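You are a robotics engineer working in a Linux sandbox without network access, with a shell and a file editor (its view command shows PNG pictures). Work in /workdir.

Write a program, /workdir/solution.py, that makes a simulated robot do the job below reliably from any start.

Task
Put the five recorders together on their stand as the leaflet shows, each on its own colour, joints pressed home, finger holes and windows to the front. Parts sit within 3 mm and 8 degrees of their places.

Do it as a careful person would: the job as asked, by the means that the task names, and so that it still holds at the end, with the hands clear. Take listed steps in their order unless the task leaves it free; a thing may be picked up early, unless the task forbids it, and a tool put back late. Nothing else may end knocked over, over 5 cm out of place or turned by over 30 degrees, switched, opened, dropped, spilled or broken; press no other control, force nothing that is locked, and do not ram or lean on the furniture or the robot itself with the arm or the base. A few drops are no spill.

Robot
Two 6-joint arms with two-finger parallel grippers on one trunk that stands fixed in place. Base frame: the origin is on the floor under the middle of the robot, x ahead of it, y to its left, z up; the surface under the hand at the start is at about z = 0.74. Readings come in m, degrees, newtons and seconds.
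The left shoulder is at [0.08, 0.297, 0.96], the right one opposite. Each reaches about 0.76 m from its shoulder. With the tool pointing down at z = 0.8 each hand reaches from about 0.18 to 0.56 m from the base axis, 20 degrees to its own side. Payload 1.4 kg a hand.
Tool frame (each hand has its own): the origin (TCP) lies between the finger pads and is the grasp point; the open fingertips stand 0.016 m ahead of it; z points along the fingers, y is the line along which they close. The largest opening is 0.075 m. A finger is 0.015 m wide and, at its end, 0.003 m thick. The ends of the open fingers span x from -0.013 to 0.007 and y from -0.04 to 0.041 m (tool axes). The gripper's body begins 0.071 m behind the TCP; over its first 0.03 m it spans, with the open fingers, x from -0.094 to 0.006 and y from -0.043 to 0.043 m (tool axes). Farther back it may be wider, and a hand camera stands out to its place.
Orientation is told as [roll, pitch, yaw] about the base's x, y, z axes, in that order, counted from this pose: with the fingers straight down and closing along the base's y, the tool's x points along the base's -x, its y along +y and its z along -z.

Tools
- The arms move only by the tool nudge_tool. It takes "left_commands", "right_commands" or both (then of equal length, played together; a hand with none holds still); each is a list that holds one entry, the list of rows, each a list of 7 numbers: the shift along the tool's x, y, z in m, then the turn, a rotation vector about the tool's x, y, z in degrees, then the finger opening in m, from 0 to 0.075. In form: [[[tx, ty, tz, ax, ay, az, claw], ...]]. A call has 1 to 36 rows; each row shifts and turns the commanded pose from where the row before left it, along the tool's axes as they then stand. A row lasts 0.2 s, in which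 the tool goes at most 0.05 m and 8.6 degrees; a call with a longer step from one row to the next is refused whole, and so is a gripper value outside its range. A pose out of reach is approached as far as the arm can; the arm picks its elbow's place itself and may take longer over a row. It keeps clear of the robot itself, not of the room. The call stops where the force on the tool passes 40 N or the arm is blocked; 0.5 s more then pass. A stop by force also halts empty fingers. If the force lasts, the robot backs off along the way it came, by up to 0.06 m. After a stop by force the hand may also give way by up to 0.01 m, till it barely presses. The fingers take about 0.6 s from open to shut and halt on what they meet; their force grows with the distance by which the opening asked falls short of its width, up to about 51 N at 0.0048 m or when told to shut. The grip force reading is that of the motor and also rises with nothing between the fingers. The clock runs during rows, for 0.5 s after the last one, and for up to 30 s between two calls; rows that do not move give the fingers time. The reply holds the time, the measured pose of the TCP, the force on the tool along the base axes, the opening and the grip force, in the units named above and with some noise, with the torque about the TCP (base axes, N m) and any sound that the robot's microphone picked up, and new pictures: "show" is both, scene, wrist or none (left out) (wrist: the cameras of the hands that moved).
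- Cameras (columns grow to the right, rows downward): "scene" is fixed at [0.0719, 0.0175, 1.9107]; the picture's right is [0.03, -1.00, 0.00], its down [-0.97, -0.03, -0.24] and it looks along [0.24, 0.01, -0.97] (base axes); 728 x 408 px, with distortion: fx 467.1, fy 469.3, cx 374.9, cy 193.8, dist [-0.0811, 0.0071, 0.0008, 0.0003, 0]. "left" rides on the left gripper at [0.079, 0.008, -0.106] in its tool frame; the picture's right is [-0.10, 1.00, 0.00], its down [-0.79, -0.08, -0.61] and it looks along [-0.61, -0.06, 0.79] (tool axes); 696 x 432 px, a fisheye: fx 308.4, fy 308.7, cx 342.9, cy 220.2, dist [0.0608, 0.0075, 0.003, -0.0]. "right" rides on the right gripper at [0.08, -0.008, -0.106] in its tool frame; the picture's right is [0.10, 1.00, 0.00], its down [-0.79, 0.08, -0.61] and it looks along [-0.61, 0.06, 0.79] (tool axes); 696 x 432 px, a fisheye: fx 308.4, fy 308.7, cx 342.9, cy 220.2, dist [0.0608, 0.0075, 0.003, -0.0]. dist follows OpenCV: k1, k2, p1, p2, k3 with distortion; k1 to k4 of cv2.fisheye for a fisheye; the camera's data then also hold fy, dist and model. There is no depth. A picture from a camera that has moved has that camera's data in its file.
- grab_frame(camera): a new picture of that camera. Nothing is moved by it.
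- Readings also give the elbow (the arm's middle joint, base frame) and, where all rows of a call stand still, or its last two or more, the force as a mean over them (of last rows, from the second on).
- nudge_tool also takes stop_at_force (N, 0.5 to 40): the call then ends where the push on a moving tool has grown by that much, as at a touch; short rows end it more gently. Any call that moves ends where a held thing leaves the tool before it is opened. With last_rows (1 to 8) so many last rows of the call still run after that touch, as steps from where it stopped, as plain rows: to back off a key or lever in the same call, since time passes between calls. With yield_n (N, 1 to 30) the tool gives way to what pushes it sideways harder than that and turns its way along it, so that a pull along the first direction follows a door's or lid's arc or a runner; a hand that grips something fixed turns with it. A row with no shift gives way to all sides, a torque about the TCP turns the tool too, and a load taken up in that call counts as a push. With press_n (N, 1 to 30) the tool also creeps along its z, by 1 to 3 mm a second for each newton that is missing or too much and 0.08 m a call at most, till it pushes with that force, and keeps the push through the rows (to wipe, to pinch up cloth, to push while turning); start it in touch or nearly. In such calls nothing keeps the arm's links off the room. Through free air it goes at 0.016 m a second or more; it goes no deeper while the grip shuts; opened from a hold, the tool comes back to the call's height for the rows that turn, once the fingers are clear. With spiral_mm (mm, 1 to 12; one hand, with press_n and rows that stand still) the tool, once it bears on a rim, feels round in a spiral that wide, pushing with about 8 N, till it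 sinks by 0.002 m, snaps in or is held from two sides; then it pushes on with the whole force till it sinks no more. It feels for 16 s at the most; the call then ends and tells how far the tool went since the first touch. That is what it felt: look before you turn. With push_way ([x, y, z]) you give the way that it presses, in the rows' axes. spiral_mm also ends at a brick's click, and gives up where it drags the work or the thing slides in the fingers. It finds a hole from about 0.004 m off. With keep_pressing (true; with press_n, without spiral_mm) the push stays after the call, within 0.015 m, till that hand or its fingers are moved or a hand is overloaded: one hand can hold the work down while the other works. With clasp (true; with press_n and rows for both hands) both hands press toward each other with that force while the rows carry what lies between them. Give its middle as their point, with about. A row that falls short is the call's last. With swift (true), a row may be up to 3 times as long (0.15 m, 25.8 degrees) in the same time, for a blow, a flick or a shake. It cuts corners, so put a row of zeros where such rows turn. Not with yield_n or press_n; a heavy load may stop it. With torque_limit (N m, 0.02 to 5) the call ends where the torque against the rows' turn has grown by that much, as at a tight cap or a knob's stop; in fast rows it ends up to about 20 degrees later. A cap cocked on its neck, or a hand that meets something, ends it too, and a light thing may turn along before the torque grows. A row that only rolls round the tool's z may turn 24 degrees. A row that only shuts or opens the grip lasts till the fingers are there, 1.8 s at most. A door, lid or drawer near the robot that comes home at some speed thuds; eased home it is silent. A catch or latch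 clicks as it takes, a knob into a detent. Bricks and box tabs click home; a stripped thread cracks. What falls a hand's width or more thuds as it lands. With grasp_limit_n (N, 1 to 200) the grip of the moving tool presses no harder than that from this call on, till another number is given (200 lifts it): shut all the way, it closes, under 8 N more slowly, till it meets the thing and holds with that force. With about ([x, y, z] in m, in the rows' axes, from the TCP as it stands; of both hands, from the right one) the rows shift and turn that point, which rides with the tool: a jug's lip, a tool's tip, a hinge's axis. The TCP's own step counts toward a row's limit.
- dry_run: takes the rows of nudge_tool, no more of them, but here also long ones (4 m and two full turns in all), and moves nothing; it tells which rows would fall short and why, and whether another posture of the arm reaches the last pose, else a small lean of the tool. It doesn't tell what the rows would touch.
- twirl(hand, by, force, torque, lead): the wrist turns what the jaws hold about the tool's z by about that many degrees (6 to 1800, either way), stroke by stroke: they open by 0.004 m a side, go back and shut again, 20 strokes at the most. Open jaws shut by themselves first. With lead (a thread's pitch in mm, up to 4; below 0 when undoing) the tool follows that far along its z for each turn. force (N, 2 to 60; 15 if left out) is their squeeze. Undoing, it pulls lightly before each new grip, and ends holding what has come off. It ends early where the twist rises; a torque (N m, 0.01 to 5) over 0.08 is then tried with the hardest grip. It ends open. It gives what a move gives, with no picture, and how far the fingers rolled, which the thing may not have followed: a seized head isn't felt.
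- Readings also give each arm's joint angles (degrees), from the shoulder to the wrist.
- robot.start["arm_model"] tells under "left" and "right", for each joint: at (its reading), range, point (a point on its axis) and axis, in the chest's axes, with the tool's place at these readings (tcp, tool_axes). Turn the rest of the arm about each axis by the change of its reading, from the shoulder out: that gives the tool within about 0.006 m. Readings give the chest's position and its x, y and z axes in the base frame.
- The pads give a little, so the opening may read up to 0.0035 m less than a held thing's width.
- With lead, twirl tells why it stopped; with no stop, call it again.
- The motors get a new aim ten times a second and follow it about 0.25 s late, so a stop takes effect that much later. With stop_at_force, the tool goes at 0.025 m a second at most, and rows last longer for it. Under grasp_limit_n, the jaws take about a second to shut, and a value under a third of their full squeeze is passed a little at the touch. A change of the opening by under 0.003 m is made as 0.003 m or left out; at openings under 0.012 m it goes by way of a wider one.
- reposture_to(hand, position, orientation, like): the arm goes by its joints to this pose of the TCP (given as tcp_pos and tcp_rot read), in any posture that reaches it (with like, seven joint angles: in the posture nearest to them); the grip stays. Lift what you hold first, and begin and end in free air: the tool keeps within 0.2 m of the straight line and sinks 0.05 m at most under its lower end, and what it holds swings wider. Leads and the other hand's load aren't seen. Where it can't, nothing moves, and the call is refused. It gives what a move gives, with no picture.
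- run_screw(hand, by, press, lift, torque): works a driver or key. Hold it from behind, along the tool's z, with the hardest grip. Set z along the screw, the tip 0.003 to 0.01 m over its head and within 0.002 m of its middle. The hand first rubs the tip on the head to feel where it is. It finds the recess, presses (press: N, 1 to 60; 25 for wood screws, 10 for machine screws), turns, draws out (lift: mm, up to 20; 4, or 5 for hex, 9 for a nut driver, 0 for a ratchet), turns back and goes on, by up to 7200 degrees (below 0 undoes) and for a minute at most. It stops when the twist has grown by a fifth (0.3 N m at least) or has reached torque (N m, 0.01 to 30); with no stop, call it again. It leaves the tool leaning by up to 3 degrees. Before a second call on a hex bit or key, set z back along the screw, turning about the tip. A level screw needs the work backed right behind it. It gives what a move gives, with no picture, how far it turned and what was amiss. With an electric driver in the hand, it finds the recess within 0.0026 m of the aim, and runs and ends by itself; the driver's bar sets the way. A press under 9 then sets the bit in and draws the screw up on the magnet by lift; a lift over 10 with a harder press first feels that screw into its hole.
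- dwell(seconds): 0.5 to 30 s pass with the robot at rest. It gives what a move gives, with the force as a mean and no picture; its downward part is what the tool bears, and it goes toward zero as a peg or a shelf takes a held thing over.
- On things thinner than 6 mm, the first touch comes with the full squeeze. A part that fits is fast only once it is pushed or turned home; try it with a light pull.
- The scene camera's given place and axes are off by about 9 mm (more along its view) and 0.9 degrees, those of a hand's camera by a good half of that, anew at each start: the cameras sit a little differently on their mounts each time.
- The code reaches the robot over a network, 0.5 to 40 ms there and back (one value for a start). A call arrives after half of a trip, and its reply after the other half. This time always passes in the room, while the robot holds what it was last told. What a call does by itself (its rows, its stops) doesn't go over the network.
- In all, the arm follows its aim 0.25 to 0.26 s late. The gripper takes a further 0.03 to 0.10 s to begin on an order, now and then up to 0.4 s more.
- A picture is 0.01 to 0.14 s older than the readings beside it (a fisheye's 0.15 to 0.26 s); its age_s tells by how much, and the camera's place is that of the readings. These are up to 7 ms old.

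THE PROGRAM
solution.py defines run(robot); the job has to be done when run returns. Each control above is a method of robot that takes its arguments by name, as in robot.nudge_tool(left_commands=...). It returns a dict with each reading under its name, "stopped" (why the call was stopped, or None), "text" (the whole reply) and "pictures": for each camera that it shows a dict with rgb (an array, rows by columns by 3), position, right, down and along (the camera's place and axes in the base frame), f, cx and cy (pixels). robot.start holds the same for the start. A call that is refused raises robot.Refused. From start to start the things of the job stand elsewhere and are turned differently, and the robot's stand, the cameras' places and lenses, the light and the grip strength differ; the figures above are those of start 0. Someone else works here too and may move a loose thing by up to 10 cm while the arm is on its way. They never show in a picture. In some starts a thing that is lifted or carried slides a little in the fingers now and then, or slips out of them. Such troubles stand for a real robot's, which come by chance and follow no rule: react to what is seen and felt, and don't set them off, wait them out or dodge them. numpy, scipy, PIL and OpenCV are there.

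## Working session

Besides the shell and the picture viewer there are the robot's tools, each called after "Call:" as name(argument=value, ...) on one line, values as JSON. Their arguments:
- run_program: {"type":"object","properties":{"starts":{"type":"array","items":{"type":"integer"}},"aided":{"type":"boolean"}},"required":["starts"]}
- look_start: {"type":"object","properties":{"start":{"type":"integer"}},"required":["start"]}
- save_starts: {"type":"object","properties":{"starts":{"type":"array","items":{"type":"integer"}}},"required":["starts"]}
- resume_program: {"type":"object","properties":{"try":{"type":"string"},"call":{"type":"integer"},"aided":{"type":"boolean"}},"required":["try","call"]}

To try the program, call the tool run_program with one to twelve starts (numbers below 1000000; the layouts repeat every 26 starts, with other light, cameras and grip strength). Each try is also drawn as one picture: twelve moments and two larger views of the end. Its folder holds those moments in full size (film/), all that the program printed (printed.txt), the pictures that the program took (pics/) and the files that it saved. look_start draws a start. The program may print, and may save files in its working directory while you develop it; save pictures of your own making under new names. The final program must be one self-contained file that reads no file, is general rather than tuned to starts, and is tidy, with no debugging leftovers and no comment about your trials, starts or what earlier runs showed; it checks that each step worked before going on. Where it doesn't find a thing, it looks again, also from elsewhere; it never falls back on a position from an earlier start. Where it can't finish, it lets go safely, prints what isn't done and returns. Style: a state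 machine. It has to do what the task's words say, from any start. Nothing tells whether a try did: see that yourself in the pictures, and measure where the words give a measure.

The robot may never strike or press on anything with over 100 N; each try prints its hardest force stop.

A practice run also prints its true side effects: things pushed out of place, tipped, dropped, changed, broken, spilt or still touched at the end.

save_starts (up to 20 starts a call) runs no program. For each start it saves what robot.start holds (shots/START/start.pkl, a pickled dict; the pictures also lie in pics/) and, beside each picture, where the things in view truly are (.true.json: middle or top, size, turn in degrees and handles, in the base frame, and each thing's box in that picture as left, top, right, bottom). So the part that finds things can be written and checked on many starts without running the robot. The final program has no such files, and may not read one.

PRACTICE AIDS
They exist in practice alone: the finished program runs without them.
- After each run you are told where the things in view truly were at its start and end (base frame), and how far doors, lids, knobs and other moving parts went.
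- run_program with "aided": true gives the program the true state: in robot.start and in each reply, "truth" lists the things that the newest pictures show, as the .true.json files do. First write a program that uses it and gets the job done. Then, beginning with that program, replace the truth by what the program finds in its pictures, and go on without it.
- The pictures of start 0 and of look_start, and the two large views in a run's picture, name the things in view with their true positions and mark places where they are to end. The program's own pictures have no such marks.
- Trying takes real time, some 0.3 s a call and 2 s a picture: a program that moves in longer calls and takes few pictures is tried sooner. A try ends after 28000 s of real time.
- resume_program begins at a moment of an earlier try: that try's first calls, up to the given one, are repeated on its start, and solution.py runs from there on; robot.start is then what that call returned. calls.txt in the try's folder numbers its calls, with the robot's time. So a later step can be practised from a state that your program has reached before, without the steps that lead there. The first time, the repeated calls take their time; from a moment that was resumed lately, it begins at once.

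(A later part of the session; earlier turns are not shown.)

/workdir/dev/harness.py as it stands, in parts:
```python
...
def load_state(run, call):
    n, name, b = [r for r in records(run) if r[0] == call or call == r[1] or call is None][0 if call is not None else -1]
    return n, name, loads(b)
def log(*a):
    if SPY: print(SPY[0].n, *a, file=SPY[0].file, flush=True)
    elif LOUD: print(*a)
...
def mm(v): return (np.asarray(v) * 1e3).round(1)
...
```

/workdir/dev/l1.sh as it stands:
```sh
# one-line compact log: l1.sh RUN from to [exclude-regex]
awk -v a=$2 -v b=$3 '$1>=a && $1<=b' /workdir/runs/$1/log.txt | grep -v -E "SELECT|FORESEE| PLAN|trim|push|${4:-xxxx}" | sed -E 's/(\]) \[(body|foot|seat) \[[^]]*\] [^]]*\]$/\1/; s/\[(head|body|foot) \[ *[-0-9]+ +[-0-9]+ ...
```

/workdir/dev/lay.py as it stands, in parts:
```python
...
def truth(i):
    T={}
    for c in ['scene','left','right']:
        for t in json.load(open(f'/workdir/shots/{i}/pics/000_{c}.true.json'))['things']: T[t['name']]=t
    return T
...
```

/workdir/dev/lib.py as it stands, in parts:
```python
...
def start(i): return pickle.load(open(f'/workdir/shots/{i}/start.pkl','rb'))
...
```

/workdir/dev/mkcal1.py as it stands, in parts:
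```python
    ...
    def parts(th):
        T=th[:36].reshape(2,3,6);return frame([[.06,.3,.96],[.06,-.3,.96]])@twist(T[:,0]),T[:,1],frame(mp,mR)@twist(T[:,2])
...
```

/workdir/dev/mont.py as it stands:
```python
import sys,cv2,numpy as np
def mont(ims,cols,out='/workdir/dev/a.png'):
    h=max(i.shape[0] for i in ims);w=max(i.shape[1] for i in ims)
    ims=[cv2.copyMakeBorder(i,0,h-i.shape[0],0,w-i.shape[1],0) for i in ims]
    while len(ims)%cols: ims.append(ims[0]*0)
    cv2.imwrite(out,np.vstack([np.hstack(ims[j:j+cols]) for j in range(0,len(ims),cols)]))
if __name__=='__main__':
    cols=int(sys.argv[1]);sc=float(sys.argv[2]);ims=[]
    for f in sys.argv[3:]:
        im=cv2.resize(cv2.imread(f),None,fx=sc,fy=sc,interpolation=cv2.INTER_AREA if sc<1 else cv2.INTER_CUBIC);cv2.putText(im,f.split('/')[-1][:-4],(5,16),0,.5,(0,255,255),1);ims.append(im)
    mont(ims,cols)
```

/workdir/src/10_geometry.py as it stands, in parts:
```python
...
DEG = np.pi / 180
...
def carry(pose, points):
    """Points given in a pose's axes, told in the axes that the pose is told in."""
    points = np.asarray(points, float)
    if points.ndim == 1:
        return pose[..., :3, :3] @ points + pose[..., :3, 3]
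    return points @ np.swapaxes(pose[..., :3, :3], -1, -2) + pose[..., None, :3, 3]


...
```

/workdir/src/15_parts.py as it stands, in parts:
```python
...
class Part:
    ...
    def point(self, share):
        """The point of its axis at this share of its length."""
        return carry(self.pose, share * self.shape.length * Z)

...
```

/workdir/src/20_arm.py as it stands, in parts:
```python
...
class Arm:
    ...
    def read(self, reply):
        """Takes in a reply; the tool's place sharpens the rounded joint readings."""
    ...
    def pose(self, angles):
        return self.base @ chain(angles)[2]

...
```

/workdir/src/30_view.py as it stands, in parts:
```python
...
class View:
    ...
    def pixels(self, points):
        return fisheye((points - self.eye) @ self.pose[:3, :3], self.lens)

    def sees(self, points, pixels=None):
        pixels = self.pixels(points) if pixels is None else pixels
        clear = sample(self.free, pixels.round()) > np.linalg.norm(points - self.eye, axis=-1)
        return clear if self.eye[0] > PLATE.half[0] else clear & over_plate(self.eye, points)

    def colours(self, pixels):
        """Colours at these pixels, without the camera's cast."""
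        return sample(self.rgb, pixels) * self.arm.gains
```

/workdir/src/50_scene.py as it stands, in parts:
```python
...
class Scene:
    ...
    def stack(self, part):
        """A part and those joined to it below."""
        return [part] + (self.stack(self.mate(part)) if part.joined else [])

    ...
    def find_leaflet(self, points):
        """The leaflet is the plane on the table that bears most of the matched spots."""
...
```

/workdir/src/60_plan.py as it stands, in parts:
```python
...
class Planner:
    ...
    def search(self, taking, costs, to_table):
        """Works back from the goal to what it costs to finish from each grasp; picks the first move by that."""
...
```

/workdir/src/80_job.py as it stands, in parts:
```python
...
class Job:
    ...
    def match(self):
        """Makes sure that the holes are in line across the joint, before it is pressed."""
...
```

Call:
run_program(starts=[55,49,35,36,37,40,44,46])

```text
start 55: the program ran to its end; ended at 1677 s after 730 calls; force stops 0; side effects: none; picture: runs/036_start55/film.png
truly, at the start (base frame, m): red recorder foot middle [0.429, 0.344, 0.765], turned 152.0 degrees; cream recorder foot middle [0.56, -0.092, 0.773], turned -28.0 degrees; brown recorder foot middle [0.336, -0.391, 0.773], turned 23.0 degrees; blue recorder foot middle [0.26, 0.343, 0.773], turned -3.0 degrees; green recorder foot middle [0.321, -0.109, 0.765], turned 147.0 degrees; red recorder body middle [0.419, -0.286, 0.817], turned -68.0 degrees; red recorder head middle [0.326, 0.017, 0.753], turned 146.0 degrees; cream recorder body middle [0.483, -0.243, 0.835], turned -105.0 degrees; cream recorder head middle [0.545, 0.021, 0.755], turned 82.0 degrees; brown recorder body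 middle [0.505, -0.371, 0.835], turned -60.0 degrees; brown recorder head middle [0.542, 0.235, 0.755], turned 86.0 degrees; blue recorder body middle [0.494, -0.307, 0.835], turned -90.0 degrees; blue recorder head middle [0.373, 0.456, 0.755], turned -58.0 degrees; green recorder body middle [0.431, -0.351, 0.817], turned -52.0 degrees; green recorder head middle [0.29, 0.187, 0.753], turned -128.0 degrees; drying board middle [0.459, -0.313, 0.762], turned -80.0 degrees
truly, at the end (base frame, m): red recorder foot middle [0.45, 0.148, 0.789], turned -86.0 degrees; cream recorder foot middle [0.45, 0.074, 0.797], turned -85.0 degrees; brown recorder foot middle [0.45, 0.0, 0.797], turned -88.0 degrees; blue recorder foot middle [0.45, -0.074, 0.797], turned -89.0 degrees; green recorder foot middle [0.45, -0.148, 0.789], turned -91.0 degrees; red recorder body middle [0.45, 0.148, 0.866], turned -87.0 degrees; red recorder head middle [0.45, 0.148, 0.961], turned -90.0 degrees; cream recorder body middle [0.45, 0.074, 0.896], turned -87.0 degrees; cream recorder head middle [0.45, 0.074, 1.019], turned -90.0 degrees; brown recorder body middle [0.45, 0.0, 0.896], turned -89.0 degrees; brown recorder head middle [0.45, 0.0, 1.019], turned -90.0 degrees; blue recorder body middle [0.45, -0.074, 0.896], turned -88.0 degrees; blue recorder head middle [0.45, -0.074, 1.019], turned -87.0 degrees; green recorder body middle [0.45, -0.148, 0.866], turned -90.0 degrees; green recorder head middle [0.451, -0.148, 0.961], turned -89.0 degrees; drying board middle [0.46, -0.313, 0.762], turned -80.0 degrees
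calls 730 real 1981 wait 1797 cpu 84 MB 288

start 49: the program ran to its end; ended at 1767 s after 753 calls; force stops 0; side effects: none; picture: runs/036_start49/film.png
truly, at the start (base frame, m): red recorder foot middle [0.317, 0.136, 0.765], turned 66.0 degrees; cream recorder foot middle [0.532, -0.013, 0.773], turned -160.0 degrees; brown recorder foot middle [0.275, -0.072, 0.773], turned 26.0 degrees; blue recorder foot middle [0.242, 0.227, 0.773], turned -28.0 degrees; green recorder foot middle [0.271, -0.302, 0.765], turned -24.0 degrees; red recorder body middle [0.384, -0.231, 0.817], turned -78.0 degrees; red recorder head middle [0.385, 0.457, 0.753], turned -1.0 degrees; cream recorder body middle [0.455, -0.2, 0.835], turned -115.0 degrees; cream recorder head middle [0.611, 0.307, 0.755], turned -92.0 degrees; brown recorder body middle [0.454, -0.33, 0.835], turned -70.0 degrees; brown recorder head middle [0.224, 0.513, 0.755], turned 179.0 degrees; blue recorder body middle [0.454, -0.265, 0.835], turned -100.0 degrees; blue recorder head middle [0.527, 0.163, 0.755], turned -55.0 degrees; green recorder body middle [0.384, -0.297, 0.817], turned -62.0 degrees; green recorder head middle [0.496, 0.564, 0.753], turned 86.0 degrees; drying board middle [0.419, -0.264, 0.762], turned -90.0 degrees
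truly, at the end (base frame, m): cream recorder foot middle [0.4, 0.174, 0.797], turned -89.0 degrees; brown recorder foot middle [0.4, 0.1, 0.797], turned -88.0 degrees; blue recorder foot middle [0.401, 0.026, 0.797], turned -91.0 degrees; green recorder foot middle [0.401, -0.048, 0.789], turned -89.0 degrees; red recorder body middle [0.399, 0.248, 0.866], turned -90.0 degrees; red recorder head middle [0.399, 0.248, 0.961], turned -88.0 degrees; cream recorder body middle [0.4, 0.174, 0.896], turned -89.0 degrees; cream recorder head middle [0.4, 0.174, 1.019], turned -88.0 degrees; brown recorder body middle [0.4, 0.1, 0.896], turned -91.0 degrees; brown recorder head middle [0.4, 0.099, 1.019], turned -90.0 degrees; blue recorder body middle [0.401, 0.026, 0.896], turned -90.0 degrees; blue recorder head middle [0.4, 0.026, 1.019], turned -89.0 degrees; green recorder body middle [0.401, -0.048, 0.866], turned -89.0 degrees; green recorder head middle [0.4, -0.049, 0.96], turned -87.0 degrees; black piano key middle [0.293, -0.878, 0.755], turned -90.0 degrees
calls 753 real 1926 wait 1738 cpu 87 MB 437

start 35: the program ran to its end; ended at 1686 s after 719 calls; force stops 0; side effects: none; picture: runs/036_start35/film.png
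truly, at the start (base frame, m): red recorder foot middle [0.49, 0.451, 0.765], turned 74.0 degrees; cream recorder foot middle [0.244, -0.066, 0.773], turned -14.0 degrees; brown recorder foot middle [0.254, -0.127, 0.773], turned -110.0 degrees; blue recorder foot middle [0.53, 0.219, 0.773], turned 161.0 degrees; green recorder foot middle [0.336, -0.48, 0.765], turned 70.0 degrees; red recorder body middle [0.323, -0.296, 0.817], turned -88.0 degrees; red recorder head middle [0.383, 0.458, 0.753], turned 66.0 degrees; cream recorder body middle [0.397, -0.277, 0.835], turned -125.0 degrees; cream recorder head middle [0.461, 0.346, 0.755], turned 102.0 degrees; brown recorder body middle [0.375, -0.405, 0.835], turned -80.0 degrees; brown recorder head middle [0.528, 0.08, 0.755], turned 142.0 degrees; blue recorder body middle [0.386, -0.341, 0.835], turned -110.0 degrees; blue recorder head middle [0.213, 0.276, 0.755], turned -82.0 degrees; green recorder body middle [0.311, -0.361, 0.817], turned -72.0 degrees; green recorder head middle [0.284, 0.06, 0.753], turned 106.0 degrees; drying board middle [0.352, -0.335, 0.762], turned -100.0 degrees
truly, at the end (base frame, m): cream recorder foot middle [0.4, 0.074, 0.797], turned -89.0 degrees; brown recorder foot middle [0.4, 0.0, 0.797], turned -89.0 degrees; blue recorder foot middle [0.4, -0.074, 0.797], turned -90.0 degrees; green recorder foot middle [0.4, -0.148, 0.789], turned -85.0 degrees; red recorder body middle [0.4, 0.148, 0.866], turned -88.0 degrees; red recorder head middle [0.4, 0.148, 0.961], turned -88.0 degrees; cream recorder body middle [0.4, 0.074, 0.896], turned -89.0 degrees; cream recorder head middle [0.4, 0.074, 1.019], turned -90.0 degrees; brown recorder body middle [0.4, 0.0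, 0.896], turned -90.0 degrees; brown recorder head middle [0.4, 0.0, 1.019], turned -92.0 degrees; blue recorder body middle [0.4, -0.074, 0.896], turned -89.0 degrees; blue recorder head middle [0.4, -0.074, 1.019], turned -89.0 degrees; green recorder body middle [0.4, -0.148, 0.866], turned -87.0 degrees; green recorder head middle [0.401, -0.148, 0.961], turned -94.0 degrees; drying board middle [0.352, -0.335, 0.762], turned -100.0 degrees
calls 719 real 1894 wait 1719 cpu 81 MB 435

start 36: the program ran to its end; ended at 1657 s after 728 calls; force stops 0; side effects: none; picture: runs/036_start36/film.png
truly, at the start (base frame, m): red recorder foot middle [0.292, 0.289, 0.765], turned 145.0 degrees; cream recorder foot middle [0.598, -0.333, 0.773], turned 26.0 degrees; brown recorder foot middle [0.539, -0.135, 0.773], turned 178.0 degrees; blue recorder foot middle [0.3, 0.4, 0.773], turned 88.0 degrees; green recorder foot middle [0.316, -0.369, 0.765], turned 133.0 degrees; red recorder body middle [0.397, -0.226, 0.817], turned -74.0 degrees; red recorder head middle [0.391, 0.298, 0.753], turned 119.0 degrees; cream recorder body middle [0.465, -0.189, 0.835], turned -111.0 degrees; cream recorder head middle [0.66, 0.262, 0.755], turned -18.0 degrees; brown recorder body middle [0.473, -0.319, 0.835], turned -66.0 degrees; brown recorder head middle [0.656, 0.445, 0.755], turned -58.0 degrees; blue recorder body middle [0.469, -0.254, 0.835], turned -96.0 degrees; blue recorder head middle [0.447, 0.468, 0.755], turned -138.0 degrees; green recorder body middle [0.401, -0.292, 0.817], turned -58.0 degrees; green recorder head middle [0.616, 0.119, 0.753], turned -29.0 degrees; drying board middle [0.434, -0.257, 0.762], turned -86.0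 degrees
truly, at the end (base frame, m): red recorder foot middle [0.5, 0.247, 0.789], turned -88.0 degrees; cream recorder foot middle [0.499, 0.174, 0.797], turned -89.0 degrees; brown recorder foot middle [0.499, 0.1, 0.797], turned -90.0 degrees; blue recorder foot middle [0.501, 0.026, 0.797], turned -90.0 degrees; green recorder foot middle [0.501, -0.048, 0.789], turned -91.0 degrees; red recorder body middle [0.5, 0.247, 0.866], turned -88.0 degrees; red recorder head middle [0.5, 0.247, 0.96], turned -92.0 degrees; cream recorder body middle [0.499, 0.174, 0.896], turned -89.0 degrees; cream recorder head middle [0.5, 0.174, 1.019], turned -90.0 degrees; brown recorder body middle [0.499, 0.1, 0.896], turned -88.0 degrees; brown recorder head middle [0.499, 0.1, 1.019], turned -89.0 degrees; blue recorder body middle [0.501, 0.026, 0.896], turned -91.0 degrees; blue recorder head middle [0.5, 0.026, 1.019], turned -90.0 degrees; green recorder body middle [0.501, -0.048, 0.866], turned -91.0 degrees; green recorder head middle [0.5, -0.048, 0.961], turned -88.0 degrees
calls 728 real 1881 wait 1703 cpu 78 MB 351

start 37: the program ran to its end; ended at 1413 s after 598 calls; force stops 0; side effects: none; picture: runs/036_start37/film.png
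truly, at the start (base frame, m): red recorder foot middle [0.351, -0.073, 0.765], turned 24.0 degrees; cream recorder foot middle [0.336, -0.255, 0.773], turned -122.0 degrees; brown recorder foot middle [0.421, -0.372, 0.773], turned -112.0 degrees; blue recorder foot middle [0.375, 0.103, 0.773], turned -32.0 degrees; green recorder foot middle [0.288, -0.375, 0.765], turned 71.0 degrees; red recorder body middle [0.504, -0.354, 0.817], turned -73.0 degrees; red recorder head middle [0.292, 0.028, 0.753], turned 180.0 degrees; cream recorder body middle [0.571, -0.316, 0.835], turned -110.0 degrees; cream recorder head middle [0.405, 0.29, 0.755], turned -52.0 degrees; brown recorder body middle [0.582, -0.446, 0.835], turned -65.0 degrees; brown recorder head middle [0.641, 0.024, 0.755], turned 76.0 degrees; blue recorder body middle [0.577, -0.381, 0.835], turned -95.0 degrees; blue recorder head middle [0.682, 0.447, 0.755], turned 12.0 degrees; green recorder body middle [0.51, -0.419, 0.817], turned -57.0 degrees; green recorder head middle [0.298, 0.327, 0.753], turned -88.0 degrees; recorder stand middle [0.5, -0.05, 0.773], turned -90.0 degrees
truly, at the end (base frame, m): cream recorder foot middle [0.5, 0.023, 0.797], turned -86.0 degrees; brown recorder foot middle [0.5, -0.05, 0.797], turned -90.0 degrees; blue recorder foot middle [0.501, -0.124, 0.797], turned -90.0 degrees; green recorder foot middle [0.5, -0.198, 0.789], turned -92.0 degrees; red recorder body middle [0.504, -0.353, 0.817], turned -73.0 degrees; red recorder head middle [0.292, 0.028, 0.753], turned 180.0 degrees; cream recorder body middle [0.5, 0.023, 0.896], turned -88.0 degrees; cream recorder head middle [0.5, 0.023, 1.019], turned -89.0 degrees; brown recorder body middle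 [0.5, -0.05, 0.896], turned -91.0 degrees; brown recorder head middle [0.5, -0.05, 1.019], turned -92.0 degrees; blue recorder body middle [0.501, -0.124, 0.896], turned -90.0 degrees; blue recorder head middle [0.5, -0.124, 1.019], turned -90.0 degrees; green recorder body middle [0.5, -0.198, 0.866], turned -90.0 degrees; green recorder head middle [0.5, -0.198, 0.961], turned -91.0 degrees
calls 598 real 1570 wait 1355 cpu 111 MB 336

start 40: the program ran to its end; ended at 1606 s after 704 calls; force stops 0; side effects: none; picture: runs/036_start40/film.png
truly, at the start (base frame, m): red recorder foot middle [0.394, 0.484, 0.765], turned 133.0 degrees; cream recorder foot middle [0.241, 0.059, 0.773], turned -118.0 degrees; brown recorder foot middle [0.448, -0.433, 0.773], turned -111.0 degrees; blue recorder foot middle [0.267, 0.25, 0.773], turned 4.0 degrees; green recorder foot middle [0.301, 0.055, 0.765], turned -98.0 degrees; red recorder body middle [0.358, -0.233, 0.817], turned -74.0 degrees; red recorder head middle [0.425, 0.577, 0.753], turned 97.0 degrees; cream recorder body middle [0.426, -0.197, 0.835], turned -111.0 degrees; cream recorder head middle [0.289, 0.429, 0.755], turned 135.0 degrees; brown recorder body middle [0.434, -0.327, 0.835], turned -66.0 degrees; brown recorder head middle [0.492, 0.01, 0.755], turned -82.0 degrees; blue recorder body middle [0.43, -0.262, 0.835], turned -96.0 degrees; blue recorder head middle [0.518, 0.426, 0.755], turned -127.0 degrees; green recorder body middle [0.362, -0.299, 0.817], turned -58.0 degrees; green recorder head middle [0.28, 0.135, 0.753], turned -156.0 degrees; drying board middle [0.395, -0.264, 0.762], turned -86.0 degrees
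truly, at the end (base frame, m): red recorder foot middle [0.4, 0.198, 0.789], turned -88.0 degrees; cream recorder foot middle [0.399, 0.124, 0.797], turned -88.0 degrees; brown recorder foot middle [0.4, 0.05, 0.797], turned -90.0 degrees; blue recorder foot middle [0.4, -0.024, 0.797], turned -92.0 degrees; green recorder foot middle [0.4, -0.098, 0.789], turned -89.0 degrees; red recorder body middle [0.4, 0.198, 0.866], turned -88.0 degrees; red recorder head middle [0.4, 0.198, 0.961], turned -89.0 degrees; cream recorder body middle [0.399, 0.124, 0.896], turned -91.0 degrees; cream recorder head middle [0.399, 0.124, 1.019], turned -90.0 degrees; brown recorder body middle [0.4, 0.05, 0.896], turned -91.0 degrees; brown recorder head middle [0.4, 0.05, 1.019], turned -91.0 degrees; blue recorder body middle [0.4, -0.024, 0.896], turned -92.0 degrees; blue recorder head middle [0.4, -0.024, 1.019], turned -89.0 degrees; green recorder body middle [0.4, -0.098, 0.866], turned -87.0 degrees; green recorder head middle [0.4, -0.098, 0.96], turned -87.0 degrees
calls 704 real 1906 wait 1715 cpu 86 MB 273

start 44: the program ran to its end; ended at 1542 s after 649 calls; force stops 0; side effects: none; picture: runs/036_start44/film.png
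truly, at the start (base frame, m): red recorder foot middle [0.505, 0.188, 0.765], turned 180.0 degrees; cream recorder foot middle [0.236, -0.351, 0.773], turned -151.0 degrees; brown recorder foot middle [0.295, -0.432, 0.773], turned -162.0 degrees; blue recorder foot middle [0.553, 0.263, 0.773], turned -121.0 degrees; green recorder foot middle [0.245, -0.197, 0.765], turned -15.0 degrees; red recorder body middle [0.459, -0.386, 0.817], turned -89.0 degrees; red recorder head middle [0.294, 0.039, 0.753], turned -62.0 degrees; cream recorder body middle [0.534, -0.368, 0.835], turned -126.0 degrees; cream recorder head middle [0.395, 0.335, 0.755], turned -88.0 degrees; brown recorder body middle [0.509, -0.496, 0.835], turned -81.0 degrees; brown recorder head middle [0.287, 0.221, 0.755], turned 131.0 degrees; blue recorder body middle [0.522, -0.432, 0.835], turned -111.0 degrees; blue recorder head middle [0.656, 0.389, 0.755], turned -21.0 degrees; green recorder body middle [0.447, -0.451, 0.817], turned -73.0 degrees; green recorder head middle [0.218, 0.098, 0.753], turned -33.0 degrees; recorder stand middle [0.45, -0.05, 0.773], turned -90.0 degrees
truly, at the end (base frame, m): red recorder foot middle [0.45, 0.098, 0.789], turned -89.0 degrees; cream recorder foot middle [0.45, 0.024, 0.797], turned -92.0 degrees; brown recorder foot middle [0.449, -0.05, 0.797], turned -90.0 degrees; blue recorder foot middle [0.45, -0.124, 0.797], turned -90.0 degrees; green recorder foot middle [0.45, -0.198, 0.789], turned -90.0 degrees; red recorder body middle [0.45, 0.098, 0.866], turned -91.0 degrees; red recorder head middle [0.45, 0.098, 0.961], turned -89.0 degrees; cream recorder body middle [0.45, 0.024, 0.896], turned -92.0 degrees; cream recorder head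 middle [0.45, 0.024, 1.019], turned -91.0 degrees; brown recorder body middle [0.449, -0.05, 0.896], turned -90.0 degrees; brown recorder head middle [0.449, -0.05, 1.019], turned -87.0 degrees; blue recorder body middle [0.45, -0.124, 0.896], turned -88.0 degrees; blue recorder head middle [0.45, -0.124, 1.019], turned -90.0 degrees; green recorder body middle [0.45, -0.198, 0.866], turned -90.0 degrees; drying board middle [0.488, -0.425, 0.762], turned -101.0 degrees
calls 649 real 1835 wait 1641 cpu 85 MB 280

start 46: the program ran to its end; ended at 1318 s after 558 calls; force stops 0; side effects: none; picture: runs/036_start46/film.png
truly, at the start (base frame, m): red recorder foot middle [0.776, 0.335, 0.765], turned -160.0 degrees; cream recorder foot middle [0.373, 0.01, 0.773], turned 13.0 degrees; brown recorder foot middle [0.666, -0.379, 0.773], turned 2.0 degrees; blue recorder foot middle [0.566, 0.324, 0.773], turned 36.0 degrees; green recorder foot middle [0.447, -0.08, 0.765], turned -53.0 degrees; red recorder body middle [0.442, -0.26, 0.817], turned -71.0 degrees; red recorder head middle [0.36, 0.244, 0.753], turned 64.0 degrees; cream recorder body middle [0.508, -0.219, 0.835], turned -108.0 degrees; cream recorder head middle [0.424, 0.229, 0.755], turned 60.0 degrees; brown recorder body middle [0.524, -0.348, 0.835], turned -63.0 degrees; brown recorder head middle [0.444, 0.134, 0.755], turned -124.0 degrees; blue recorder body middle [0.516, -0.283, 0.835], turned -93.0 degrees; blue recorder head middle [0.704, 0.235, 0.755], turned -1.0 degrees; green recorder body middle [0.451, -0.325, 0.817], turned -55.0 degrees; green recorder head middle [0.491, 0.497, 0.753], turned -63.0 degrees; drying board middle [0.481, -0.288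, 0.762], turned -83.0 degrees
truly, at the end (base frame, m): red recorder foot middle [0.776, 0.335, 0.765], turned -160.0 degrees; cream recorder foot middle [0.55, 0.124, 0.797], turned -88.0 degrees; brown recorder foot middle [0.55, 0.049, 0.797], turned -91.0 degrees; blue recorder foot middle [0.55, -0.024, 0.797], turned -88.0 degrees; green recorder foot middle [0.55, -0.098, 0.789], turned -90.0 degrees; red recorder body middle [0.442, -0.26, 0.817], turned -71.0 degrees; red recorder head middle [0.36, 0.244, 0.753], turned 64.0 degrees; cream recorder body middle [0.55, 0.124, 0.896], turned -88.0 degrees; cream recorder head middle [0.55, 0.124, 1.019], turned -89.0 degrees; brown recorder body middle [0.55, 0.049, 0.896], turned -91.0 degrees; brown recorder head middle [0.55, 0.049, 1.019], turned -89.0 degrees; blue recorder body middle [0.55, -0.024, 0.896], turned -91.0 degrees; blue recorder head middle [0.712, 0.184, 0.758], turned -154.0 degrees; green recorder body middle [0.55, -0.098, 0.866], turned -90.0 degrees; green recorder head middle [0.55, -0.098, 0.961], turned -92.0 degrees
calls 558 real 1409 wait 1232 cpu 75 MB 310
```

```bash
cd /workdir; rm -rf runs/036*/pics; python dev/sm.py 036; cd dev; python - <<'E'
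from lay import *
for i in (11,20):
    T=truth(i)
    print({k.replace(' recorder',''):[round(x,3) for x in v['centre'][:2]] for k,v in (T.items() if isinstance(T,dict) else [(t['name'],t) for t in T]) if 'foot' in k or 'head' in k})
E
```

```text
== 036_start35 ['719', 'REPORT'] brh44 blh59 ref74 crf125 brf146 blf199 grf241 reb280 crb314 brb344 blb374 grb408 grf443 grb446 reh465 crh518 brh562 blh614 grh667 brh715

== 036_start36 ['728', 'REPORT'] crh44 brh75 grh93 ref110 crf136 brf176 blf203 grf238 reb275 crb310 brb345 blb393 grb427 reh474 crh540 brh563 blh589 grh646 brh708 blh718
   47 LOCATE crh
== 036_start37 ['598', 'PRINT'] brh44 ref57 crf57 brf88 blf112 grf151 crb190 brb222 blb254 brh300 grb310 crh341 brh399 blh461 grh538
   53 [('stopped', 'stopped in row 7 (right hand): the held thing left the tool; the commanded pose is now t
   55 transport (brown head): stopped in row 7 (right hand): the held thing left the tool; the commanded pos
   57 LOCATE brh
   57 locate (brown head): the right arm has no free way back
   57 approach (red foot): the right arm has no free way back
   57 approach (red foot): the right arm has no free way back
   57 approach (red foot): there is no free way there
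   57 approach (red foot): there is no free way there
   57 approach (red foot): the right arm has no free way back
   57 approach (red foot): there is no free way there
   57 approach (red foot): the right arm has no free way back
   57 approach (red foot): the right arm has no free way back
   57 approach (red foot): the right arm has no free way back
   57 approach (red foot): there is no free way there
   57 approach (cream foot): the right arm has no free way back
   300 LOCATE brh
   472 transport (blue head): stopped in row 6 (left hand): the held thing left the tool; the commanded pose
   476 LOCATE blh
   598 Not done: the red body is not in its place
   598 Not done: the red head is not in its place
   598 Not done: the red foot is not in its place
== 036_start40 ['704', 'REPORT'] ref44 crf80 brf107 blf133 grf157 reb184 crb219 brb252 blb282 grb312 grf339 grb359 reh400 crh448 brh496 blh558 grh617

== 036_start44 ['649', 'REPORT'] ref44 crf65 brf91 blf115 grf139 reb166 crb197 brb234 blb266 grb293 reh323 crh398 brh442 blh486 grh569

== 036_start46 ['558', 'PRINT'] crf44 brf69 blf106 grf150 blh171 crb244 brb274 blb303 grb337 crh369 brh427 grh504
   177 grasp (blue head): the fingers have missed it
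   180 LOCATE blh
   558 Not done: the red body is not in its place
   558 Not done: the red head is not in its place
   558 Not done: the blue head is not in its place
   558 Not done: the red foot is not in its place
== 036_start49 ['753', 'REPORT'] crh44 brh62 blh77 ref102 crf139 brf158 blf183 grf207 reb229 crb269 brb303 blb335 grb367 reh398 crh499 brh536 blh588 grh670

== 036_start55 ['730', 'REPORT'] crh44 ref71 crf113 brf136 blf179 grf199 reb235 crb272 brb314 blb345 grb376 reh413 crh481 brh564 blh624 grh667 crh727
   61 LOCATE crh
   291 insert (cream body): it doesn't slide on
   498 insert (cream head): it has missed the tenon
   510 insert (cream head): it has missed the tenon
   519 insert (cream head): it has missed the tenon
{'red foot': [0.351, -0.073], 'cream foot': [0.337, -0.255], 'brown foot': [0.421, -0.372], 'blue foot': [0.375, 0.103], 'green foot': [0.288, -0.375], 'red head': [0.292, 0.029], 'cream head': [0.405, 0.29], 'brown head': [0.641, 0.024], 'blue head': [0.682, 0.447], 'green head': [0.298, 0.327]}
{'red foot': [0.776, 0.336], 'cream foot': [0.373, 0.011], 'brown foot': [0.666, -0.379], 'blue foot': [0.566, 0.324], 'green foot': [0.447, -0.08], 'red head': [0.36, 0.244], 'cream head': [0.424, 0.229], 'brown head': [0.444, 0.134], 'blue head': [0.704, 0.235], 'green head': [0.49, 0.497]}
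```

```bash
cd /workdir; sh dev/l1.sh 036_start37 44 60 | cut -c1-260 | head -70; sh dev/l1.sh 036_start37 461 490 'face|trim' | cut -c1-230 | head -50
```

```text
44 SURVEY None; plan R-40/0.86(sk0,ro-14,sh6)t c4.0 1.5s; APPROACH;47 sight head 0.34 d[0.1 -0.5 -0.1] r0.3; sight head 0.39 d[-0.1 -1.4 -0.1] r1.4; gone brown head 0.34 d[0 -0.1 -0] r0.1; face head kept -0 ->166.9; GRASP;50 width 28.6; LIFT;52 gauge head 0.30
461 sight head 0.58 d[0.1 0.2 -0.1] r0.1; plan L-45/0.56t c3.6 0.7s; APPROACH;464 sight head 0.52 d[-0.3 0.8 -0.4] r0.5; GRASP;467 width 25.0; LIFT;469 gauge head 0.43 d[0.4 -0.6 -0.2] r0.4; TRANSPORT;470 reply [('stopped', 'stopp
```

```bash
cd /workdir; sh dev/l1.sh 036_start46 42 46 | cut -c1-200 | head -50; sh dev/l1.sh 036_start46 168 246 'face|trim' | cut -c1-200 | head -90; ls runs | grep start20
```

```text
44 SURVEY None; plan None 0.4s; plan None 0.1s; plan L30/0.85! c0.0 0.2s; APPROACH;46 sight foot 0.44 d[0.1 0.3 -0] r0.2; face foot kept -0 ->101.6; GRASP;
168 RELEASE ;170 CHECK ;171 sight foot 0.58 d[-0.2 0.2 0.2] r0.1; plan None 0.1s; plan None 0.1s; plan None 0.0s; plan L-40/0.84(sk-45,ro0,sh8)l c6.7 2.2s; APPROACH;174 sight head 0.49 d[-0.8 0.4 -0.1
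015_start20
028_start20
029_start20
```

```bash
cd /workdir; cat dev/l1.sh; sh dev/l1.sh 036_start37 44 60; echo; sh dev/l1.sh 036_start37 469 490 'face|trim'; echo;  sh dev/l1.sh 036_start46 171 246 'face|trim'
```

```text
# one-line compact log: l1.sh RUN from to [exclude-regex]
awk -v a=$2 -v b=$3 '$1>=a && $1<=b' /workdir/runs/$1/log.txt | grep -v -E "SELECT|FORESEE| PLAN|trim|push|${4:-xxxx}" | sed -E 's/(\]) \[(body|foot|seat) \[[^]]*\] [^]]*\]$/\1/; s/\[(head|body|foot) \[ *[-0-9]+ +[-0-9]+ +[-0-9]+\] /[/g; s/([A-Z]) (red|cream|brown|blue|green) (head|body|foot)/\1/; s/\[ +/[/g; s/\. / /g; s/ +\]/]/g' | tr -s ' ' | awk '{n=$1; if(n==p) $1=""; p=n; printf "%s;",$0}'; echo
44 SURVEY None; plan R-40/0.86(sk0,ro-14,sh6)t c4.0 1.5s; APPROACH;47 sight head 0.34 d[0.1 -0.5 -0.1] r0.3; sight head 0.39 d[-0.1 -1.4 -0.1] r1.4; gone brown head 0.34 d[0 -0.1 -0] r0.1; face head kept -0 ->166.9; GRASP;50 width 28.6; LIFT;52 gauge head 0.30 d[-0.4 0.3 0.6] r0.4; TRANSPORT;53 reply [('stopped', 'stopped in row 7 (right hand): the held thing left the tool; the commanded pose is now the measured one'), ('heard', 'thud'), ('stopped in row 7 (right hand)', 'the held thing left the tool; the commanded pose is now the measured one')];55 PRINT transport (brown head): stopped in row 7 (right hand): the held thing left the tool; the commanded pose is now the measured one; RECOVER; RELEASE;56 CHECK ;57 sight head 0.20 d[-0 -0 0.] r0.3; sight head 0.22 d[-1.3 0.2 1.1] r2.3; gone brown head 0.20 d[-0 -0 0.] r0.3; gone brown head 0.22 d[-1.3 0.2 1.1] r2.3; LOCATE; route None 2.0s; PRINT locate (brown head): the right arm has no free way back; RECOVER; plan L0/0.85! c0.8 0.2s; APPROACH; route None 2.2s; PRINT approach (red foot): the right arm has no free way back; RECOVER; plan L35/0.85! c1.0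 0.1s; APPROACH; route None 2.1s; PRINT approach (red foot): the right arm has no free way back; RECOVER; plan R30/0.85t c1.0 0.2s; APPROACH; route None 2.2s; PRINT approach (red foot): there is no free way there; RECOVER; plan R45/0.85s c1.0 0.1s; APPROACH; route None 2.4s; PRINT approach (red foot): there is no free way there; RECOVER; plan L45/0.85s c1.0 0.2s; APPROACH; route None 2.1s; PRINT approach (red foot): the right arm has no free way back; RECOVER; plan R45/0.85s c1.0 0.2s; APPROACH; route None 2.3s; PRINT approach (red foot): there is no free way there; RECOVER; plan L30/0.85s c1.0 0.2s; APPROACH; route None 2.1s; PRINT approach (red foot): the right arm has no free way back; RECOVER; plan L30/0.85s c1.0 0.2s; APPROACH; route None 2.2s; PRINT approach (red foot): the right arm has no free way back; RECOVER; plan L35/0.85s c1.1 0.1s; APPROACH; route None 2.2s; PRINT approach (red foot): the right arm has no free way back; RECOVER; plan R40/0.85s c1.1 0.2s; APPROACH; route None 2.5s; PRINT approach (red foot): there is no free way there; RECOVER; plan L45/0.85! c0.0 0.1s; APPROACH; route None 2.1s; PRINT approach (cream foot): the right arm has no free way back; RECOVER; plan R30/0.85! c0.0 0.1s; APPROACH; route 2 2.1s;59 sight foot 0.48 d[0.5 -0.3 0.5] r0.5; face foot seen +29 ->-34.3; plan R30/0.85! c0.0 0.1s; APPROACH;

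469 gauge head 0.43 d[0.4 -0.6 -0.2] r0.4; TRANSPORT;470 reply [('stopped', 'stopped in row 6 (left hand): the held thing left the tool; the commanded pose is now the measured one'), ('stopped in row 6 (left hand)', 'the held thing left the tool; the commanded pose is now the measured one')];472 PRINT transport (blue head): stopped in row 6 (left hand): the held thing left the tool; the commanded pose is now the measured one; RECOVER; RELEASE;473 CHECK ;474 sight head 0.17 d[-0.1 -1 -0] r1.1; sight head 0.31 d[-6.3 -5 -1.3] r4.6; gone blue head 0.28 d[-0 -0.1 -0] r0.3; gone blue head 0.31 d[0.3 -0.4 0.1] r1.4; plan L0/0.55(sk0,ro-30,sh0)t c2.5 0.8s; APPROACH; route 3 1.4s;476 sight head 0.12 d[-0.2 0.6 -0.1] r1.0; sight head 0.12 d[-0.7 9.4 1.3] r5.0; gone blue head 0.12 d[-0.2 0.6 -0.1] r1.0; gone blue head 0.12 d[-0.7 9.4 1.3] r5.0; LOCATE; route 2 1.8s;486 sight head 0.10 d[-0.6 1.1 0.6] r1.3; sight head 0.10 d[1.7 6.5 -2.9] r4.8; sight head 0.22 d[0.3 0.1 0.1] r0.0; sight head 0.25 d[0.3 -0.2 -0.3] r0.1; plan L-45/0.40t c3.5 0.8s; APPROACH;488 sight head 0.53 d[-0.7 0.3 -0.3] r0.6; GRASP;

171 sight foot 0.58 d[-0.2 0.2 0.2] r0.1; plan None 0.1s; plan None 0.1s; plan None 0.0s; plan L-40/0.84(sk-45,ro0,sh8)l c6.7 2.2s; APPROACH;174 sight head 0.49 d[-0.8 0.4 -0.1] r0.4; GRASP;177 width 0.0; PRINT grasp (blue head): the fingers have missed it; RECOVER; RELEASE;179 CHECK ;180 sight head 0.19 d[-0.5 0.5 0.4] r0.7; sight head 0.21 d[0.5 -9.6 6.4] r8.4; gone blue head 0.19 d[-0.5 0.5 0.4] r0.7; gone blue head 0.21 d[0.5 -9.6 6.4] r8.4; LOCATE;190 sight head 0.13 d[-1.7 3 -1.3] r1.9; sight head 0.14 d[-2.3 -3.1 -1.7] r8.5; sight head 0.17 d[-1.4 -0.8 -0.4] r0.1; sight head 0.20 d[-3.6 5 4.6] r0.6;199 sight head 0.23 d[0.2 -0.4 -0.2] r0.1; sight head 0.24 d[-0.6 -3.6 -0.6]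 r1.5; sight head 0.00 d[0 0 0.] r0.0; sight head 0.00 d[0 0 0.] r0.0;208 sight head 0.15 d[2.4 -0.4 0.2] r0.8; sight head 0.18 d[4.8 -11.5 4.2] r2.5; sight head 0.16 d[-0.9 -0.3 -0.3] r0.0; sight head 0.19 d[-3.8 -1.3 -1.5] r0.1;217 sight head 0.14 d[0.5 -0.4 -0.1] r0.3; sight head 0.16 d[-2.9 8.4 -4.4] r10.5; sight head 0.19 d[0.4 0.5 0.1] r0.0; sight head 0.20 d[-4.8 -5.2 0.3] r1.3;226 sight head 0.21 d[-0.1 0.1 0.1] r0.0; sight head 0.20 d[-2.1 1.7 0.6] r0.4; sight head 0.00 d[0 0 0.] r0.0; sight head 0.00 d[0 0 0.] r0.0;235 sight head 0.15 d[0.2 -0 0.1] r0.1; sight head 0.19 d[6.1 -1.4 2.7] r6.3; sight head 0.00 d[0 0 0.] r0.0; sight head 0.00 d[0 0 0.] r0.0;244 sight head 0.14 d[0.5 0.2 -0.2] r0.8; sight head 0.16 d[-4.6 -0.1 -0.5] r4.3; sight head 0.15 d[0.8 -1.3 1] r0.1; sight head 0.18 d[9.9 -4.5 3.7] r0.8; plan R55/0.80! c0.9 0.3s; APPROACH;246 sight body 0.61 d[0.1 0.6 -0] r0.1; GRASP;
```

```bash
cd /workdir/dev; cat pic.py; cat lib.py | head -20; python pic.py 036_start46 174 180 184 187
```

```text
# pic.py RUN call call ... -> a.png (views with model outlines of the part at hand)
from lib import *
ims=[];want=list(map(int,sys.argv[2:]))
for n,st,b,T in records(sys.argv[1],'looks'):
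    if n in want:
        job,vs=loads(b)
        for v in vs:
            im=np.clip(v.rgb*1.25,0,255).astype(np.uint8)
            for p in [job.part,job.scene.mate(job.part)] if job.part and job.part.place is not None else []:
                P=p.pose_in(v);pts=carry(P,p.shape.outline(carry(inverse(P),v.eye))[0])
                for x,s in zip(v.pixels(pts),v.sees(pts)): cv2.circle(im,x.round().astype(int).tolist(),0,(0,255,0) if s else (255,0,255),-1)
            cv2.putText(im,f'{n} {st} {v.arm.side}',(5,420),0,.6,(255,255,0),2);ims.append(im)
ims+=[ims[0]*0]*(len(ims)%2*(len(ims)>1));cv2.imwrite('a.png',np.vstack([np.hstack(ims[i:i+2]) for i in range(0,len(ims),2)])[...,::-1])
import glob,pickle,sys,time,os
for f in sorted(glob.glob('/workdir/src/[0-9]*.py')): exec(compile(open(f).read(),f,'exec'))
from mont import mont
from lay import truth
np.set_printoptions(suppress=True,linewidth=220,precision=2)
def start(i): return pickle.load(open(f'/workdir/shots/{i}/start.pkl','rb'))
TOURS={int(d.split('start')[-1]):d for d in sorted(glob.glob('/workdir/runs/01[45]_start*'))}
def tour(i):
    V,st=pickle.load(open(TOURS[i]+'/tour.pkl','rb'));arms=[Arm(k,st) for k in('left','right')];views=[]
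    for rgb,side,states in V:
        v=View.__new__(View);v.rgb=rgb;v.arm=arms[side=='right'];v.states=dict(zip(arms,states));v.place();views.append(v)
    return arms,views
def caltour(i):
    arms,views=tour(i);d=pickle.load(open(TOURS[i]+'/cal.pkl','rb'))
    for a,x in zip(arms,d[0]): a.__dict__.update(x)
    for v,p in zip(views,d[1]): v.place(p)
    return arms,views,d[2]
exec(compile(open('/workdir/dev/harness.py').read(),'harness','exec'))
def sub(f,a,b):
    s=open(f).read();assert s.count(a)==1,(f,a,s.count(a));open(f,'w').write(s.replace(a,b))
```

View /workdir/dev/a.png

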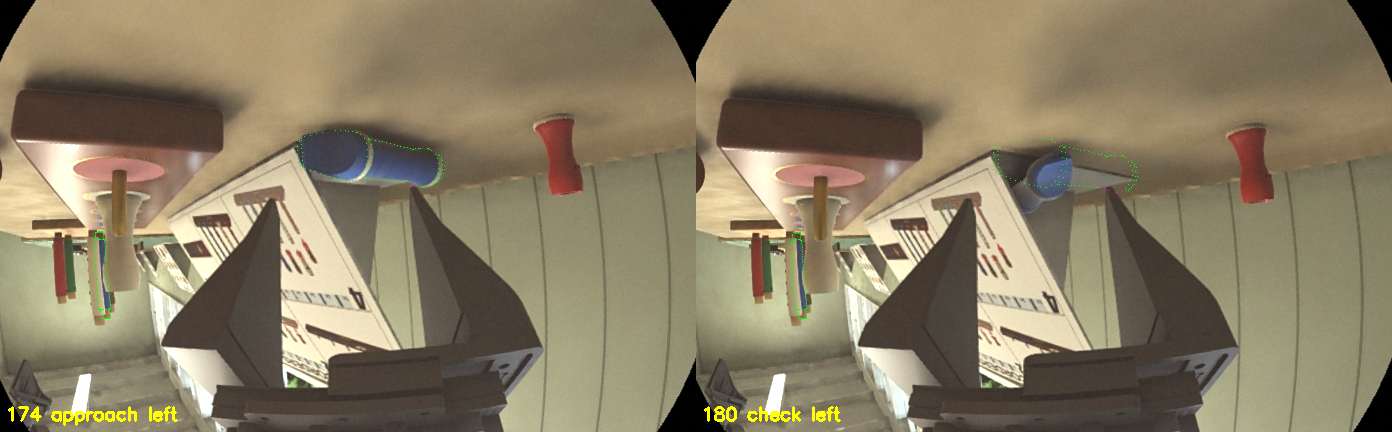

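```bash
cd /workdir/dev; python sm.py 029 20; grep -A3 -E "FORESEE blue head| PLAN (blue head|red foot)" ../runs/029_start20/log.txt | grep plan | head; cat > z1.py <<'E'
from lib import *
n,name,job=load_state('036_start46','select');sc=job.scene
L=sc.fixtures['leaflet'];print(L.pose.round(3).tolist(),L.half.round(3).tolist())
for k in (('blue','head'),('red','foot'),('red','seat')): p=sc.parts[k];print(p,mm(p.point(0)),mm(p.point(1)))
a=job.rig.arms[0];print(a.offset/DEG,mm(a.base[:3,3]))
T=truth(20);print([ (k,v) for k,v in T.items() if 'recorder' not in k or 'stand' in k] if isinstance(T,dict) else [t for t in T if 'recorder' not in t['name']])
print(start(20)['arm_model']['left']['range'])
n,name,j0=load_state('036_start46','survey')
ims=[]
for v in sorted(j0.views,key=lambda v:np.linalg.norm(v.eye-[.7,.35,.85]))[:12]:
    c=v.pixels(np.array([[.7,.2,.8]]))[0]
    if v.sees(np.array([[.7,.24,.76]]))[0]: ims.append(cv2.resize(cv2.getRectSubPix(v.rgb,(220,200),tuple(map(float,c))),None,fx=2,fy=2,interpolation=cv2.INTER_CUBIC))
cv2.imwrite('a.png',np.hstack(ims[:3])[::-1,::-1,::-1])
E
python z1.py | cut -c1-900
```

```text
== 029_start20 ['725', 'REPORT'] blh30 crf48 brf74 blf110 grf147 ref168 reb226 crb261 brb295 blb336 grb380 reh416 crh464 brh540 blh608 grh652 crh714

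   end re -1,2,-2 | cr 2,0,0 | br 1,-1,0 | bl -1,-2,-1 | gr -1,0,1
30   plan L-55/0.85(sk0,ro-18,sh8)t c4.6 1.9s
48   plan None 0.1s
168   plan L60/0.85s c2.5 0.4s
197   plan L30/0.85s c1.0 0.1s
214   plan L30/0.85! c0.0 0.1s
608   plan L60/0.55! c1.2 0.3s
643   plan L65/0.27! c0.0 0.3s
[[0.866, 0.048, 0.498, 0.755], [-0.041, 0.999, -0.024, -0.01], [-0.499, -0.0, 0.867, 0.842], [0.0, 0.0, 0.0, 1.0]] [0.062, 0.214, 0.167]
blue head [753.3 228.4 753.7] [631.4 231.2 756.6]
red foot [766.6 329.9 740.4] [766.1 329.6 791. ]
red seat [538.9 194.4 764.5] [538.9 194.4 797.4]
[-0.5  0.7  0.   1.1 -0.9  2.2] [ 55.2 297.5 958. ]
[('drying board', {'name': 'drying board', 'centre': [0.481, -0.288, 0.762], 'size': [0.184, 0.124, 0.044], 'yaw': -83.0, 'tilt': 0, 'foot_top_z': [0.74, 0.784], 'box': [340, 201, 475, 282]})]
[[-148.0, 173.0], [-88.0, 118.0], [0.0, 0.0], [2.0, 175.0], [-88.0, 88.0], [2.0, 178.0], [-118.0, 118.0]]
```

View /workdir/dev/a.png

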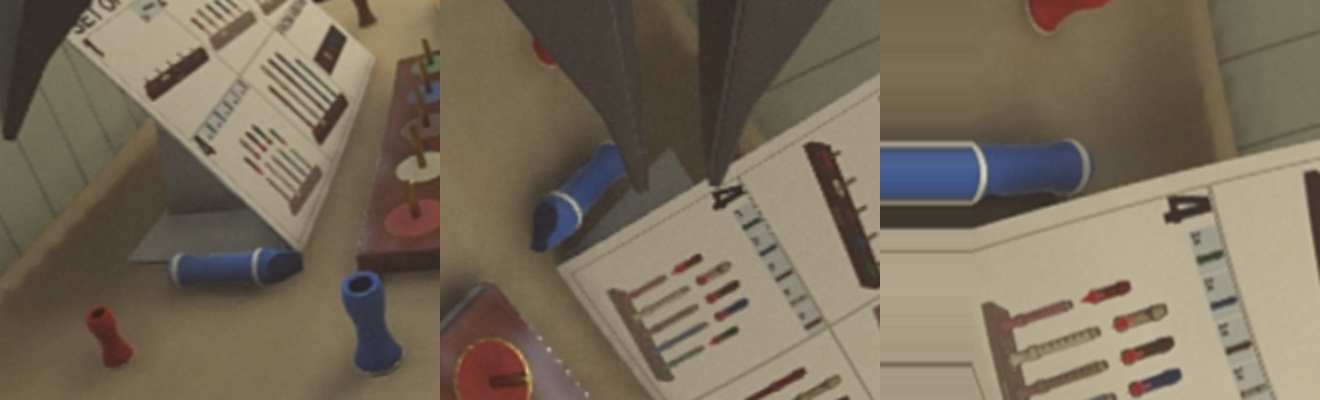

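```bash
cd /workdir/dev; cat > gs.py <<'E'
# makeshift grasp statistics
import re,glob,sys
for d in sorted(glob.glob('/workdir/runs/%s_start*'%(sys.argv[1] if sys.argv[1:] else '0[23][0-9]'))):
    try: L=open(d+'/log.txt').read().split('\n')
    except: continue
    plan=None;out=[]
    for i,l in enumerate(L):
        m=re.match(r'\d+   plan (\S+) c',l)
        if m: plan=m[1]
        m=re.match(r'(\d+) GRASP (\w+) (\w)',l)
        if m and plan and re.search(r'sk-?[1-9]|sh([5-9]|1\d)',plan):
            res='ok';w=''
            for k in L[i+1:]:
                if 'width' in k and not w: w=k.split()[-1]
                if 'PRINT' in k: res='MISS' if 'missed' in k else 'DROP' if 'left the' in k else k.split(': ',1)[-1][:16];break
                if 'RELEASE' in k: break
            out.append(f'{m[1]}{m[2][:2]}{m[3]} {plan} w{w} {res}')
    if out: print(d.split('/')[-1].replace('_start','/'),' | '.join(out[:6]))
E
python gs.py
```

```text
021/8 41brh L-65/0.83(sk0,ro17,sh9)t w29.0 ok | 1333brb R-60/0.68(sk0,ro25,sh5)t w21.1 ok
027/1 590blh L-65/0.33(sk15,ro-0,sh9)l w25.2 ok
027/6 46grh L135/0.23(sk-15,ro12,sh7)l w the hand doesn't | 270grh L145/0.07(sk-45,ro-6,sh8)l w28.2 it isn't seen in
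029/10 51brh L-45/0.55(sk30,ro-1,sh8)l w24.8 ok
029/20 33blh L-55/0.85(sk0,ro-18,sh8)t w28.5 ok
029/23 33crh L-65/0.83(sk0,ro13,sh9)t w29.1 ok
029/8 43brh L65/0.75(sk0,ro-22,sh9)t w29.7 ok
033/23 182brh L120/0.76(sk15,ro0,sh9)l w30.6 ok
033/6 46grh L135/0.23(sk-15,ro11,sh7)l w21.9 ok
033/8 55brh L65/0.53(sk0,ro-21,sh9)t w28.4 ok
035/1 139blb R-55/0.52(sk-30,ro1,sh5)s w20.4 there is no free
035/2 93blb R-45/0.52(sk30,ro-14,sh5)! w20.4 ok
036/35 62blh R135/0.44(sk0,ro8,sh7)l w24.9 ok
036/36 59crh L-40/0.56(sk0,ro10,sh6)t w25.0 ok | 78brh L65/0.75(sk0,ro-22,sh9)t w29.6 ok
036/37 47brh R-40/0.86(sk0,ro-14,sh6)t w28.6 DROP | 401brh L65/0.53(sk0,ro-24,sh9)t w28.3 ok
036/46 174blh L-40/0.84(sk-45,ro0,sh8)l w0.0 MISS
036/49 46crh L-65/0.53(sk0,ro15,sh9)t w24.9 ok | 64brh L120/0.76(sk15,ro-0,sh9)l w30.2 ok
```

```bash
cd /workdir/dev; cat > z2.py <<'E'
from lib import *
ims=[]
for run in sys.argv[1:]:
    n,name,job=load_state(run,'survey');sc=job.scene;sc.find_leaflet(job.points);L=sc.fixtures['leaflet']
    ys,zs=np.arange(-.28,.28,.002),np.arange(.21,-.21,-.002)
    G=carry(L.pose,np.stack(np.meshgrid([-L.half[0]+.001],ys,zs,indexing='ij'),-1)[0].transpose(1,0,2))
    S=np.array([np.where(v.sees(G)[...,None],v.colours(v.pixels(G)),np.nan) for v in job.views])
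    im=np.nan_to_num(np.nanmedian(S,0));im=np.clip(im*200/np.median(im[60:150,80:200]),0,255).astype(np.uint8)
    a,b=L.half[1]/.002,L.half[2]/.002;cv2.rectangle(im,(int(140-a),int(105-b)),(int(140+a),int(105+b)),(255,0,0),1);ims.append(cv2.resize(im,None,fx=1.3,fy=1.3));print(run,mm(L.half))
cv2.imwrite('a.png',np.vstack([np.hstack(ims[i:i+4]) for i in range(0,len(ims),4)])[...,::-1])
E
python z2.py 036_start{46,35,36,37,40,44,49,55} 2>/dev/null
```

```text
036_start46 [ 62.2 214.  165.6]
036_start35 [ 62.3 213.5 161. ]
036_start36 [ 62.3 209.6 163.4]
036_start37 [ 62.2 214.1 162.4]
036_start40 [ 62.  215.1 162.8]
036_start44 [ 62.2 214.  163.7]
036_start49 [ 62.2 215.  165.7]
036_start55 [ 62.1 213.6 163. ]
```

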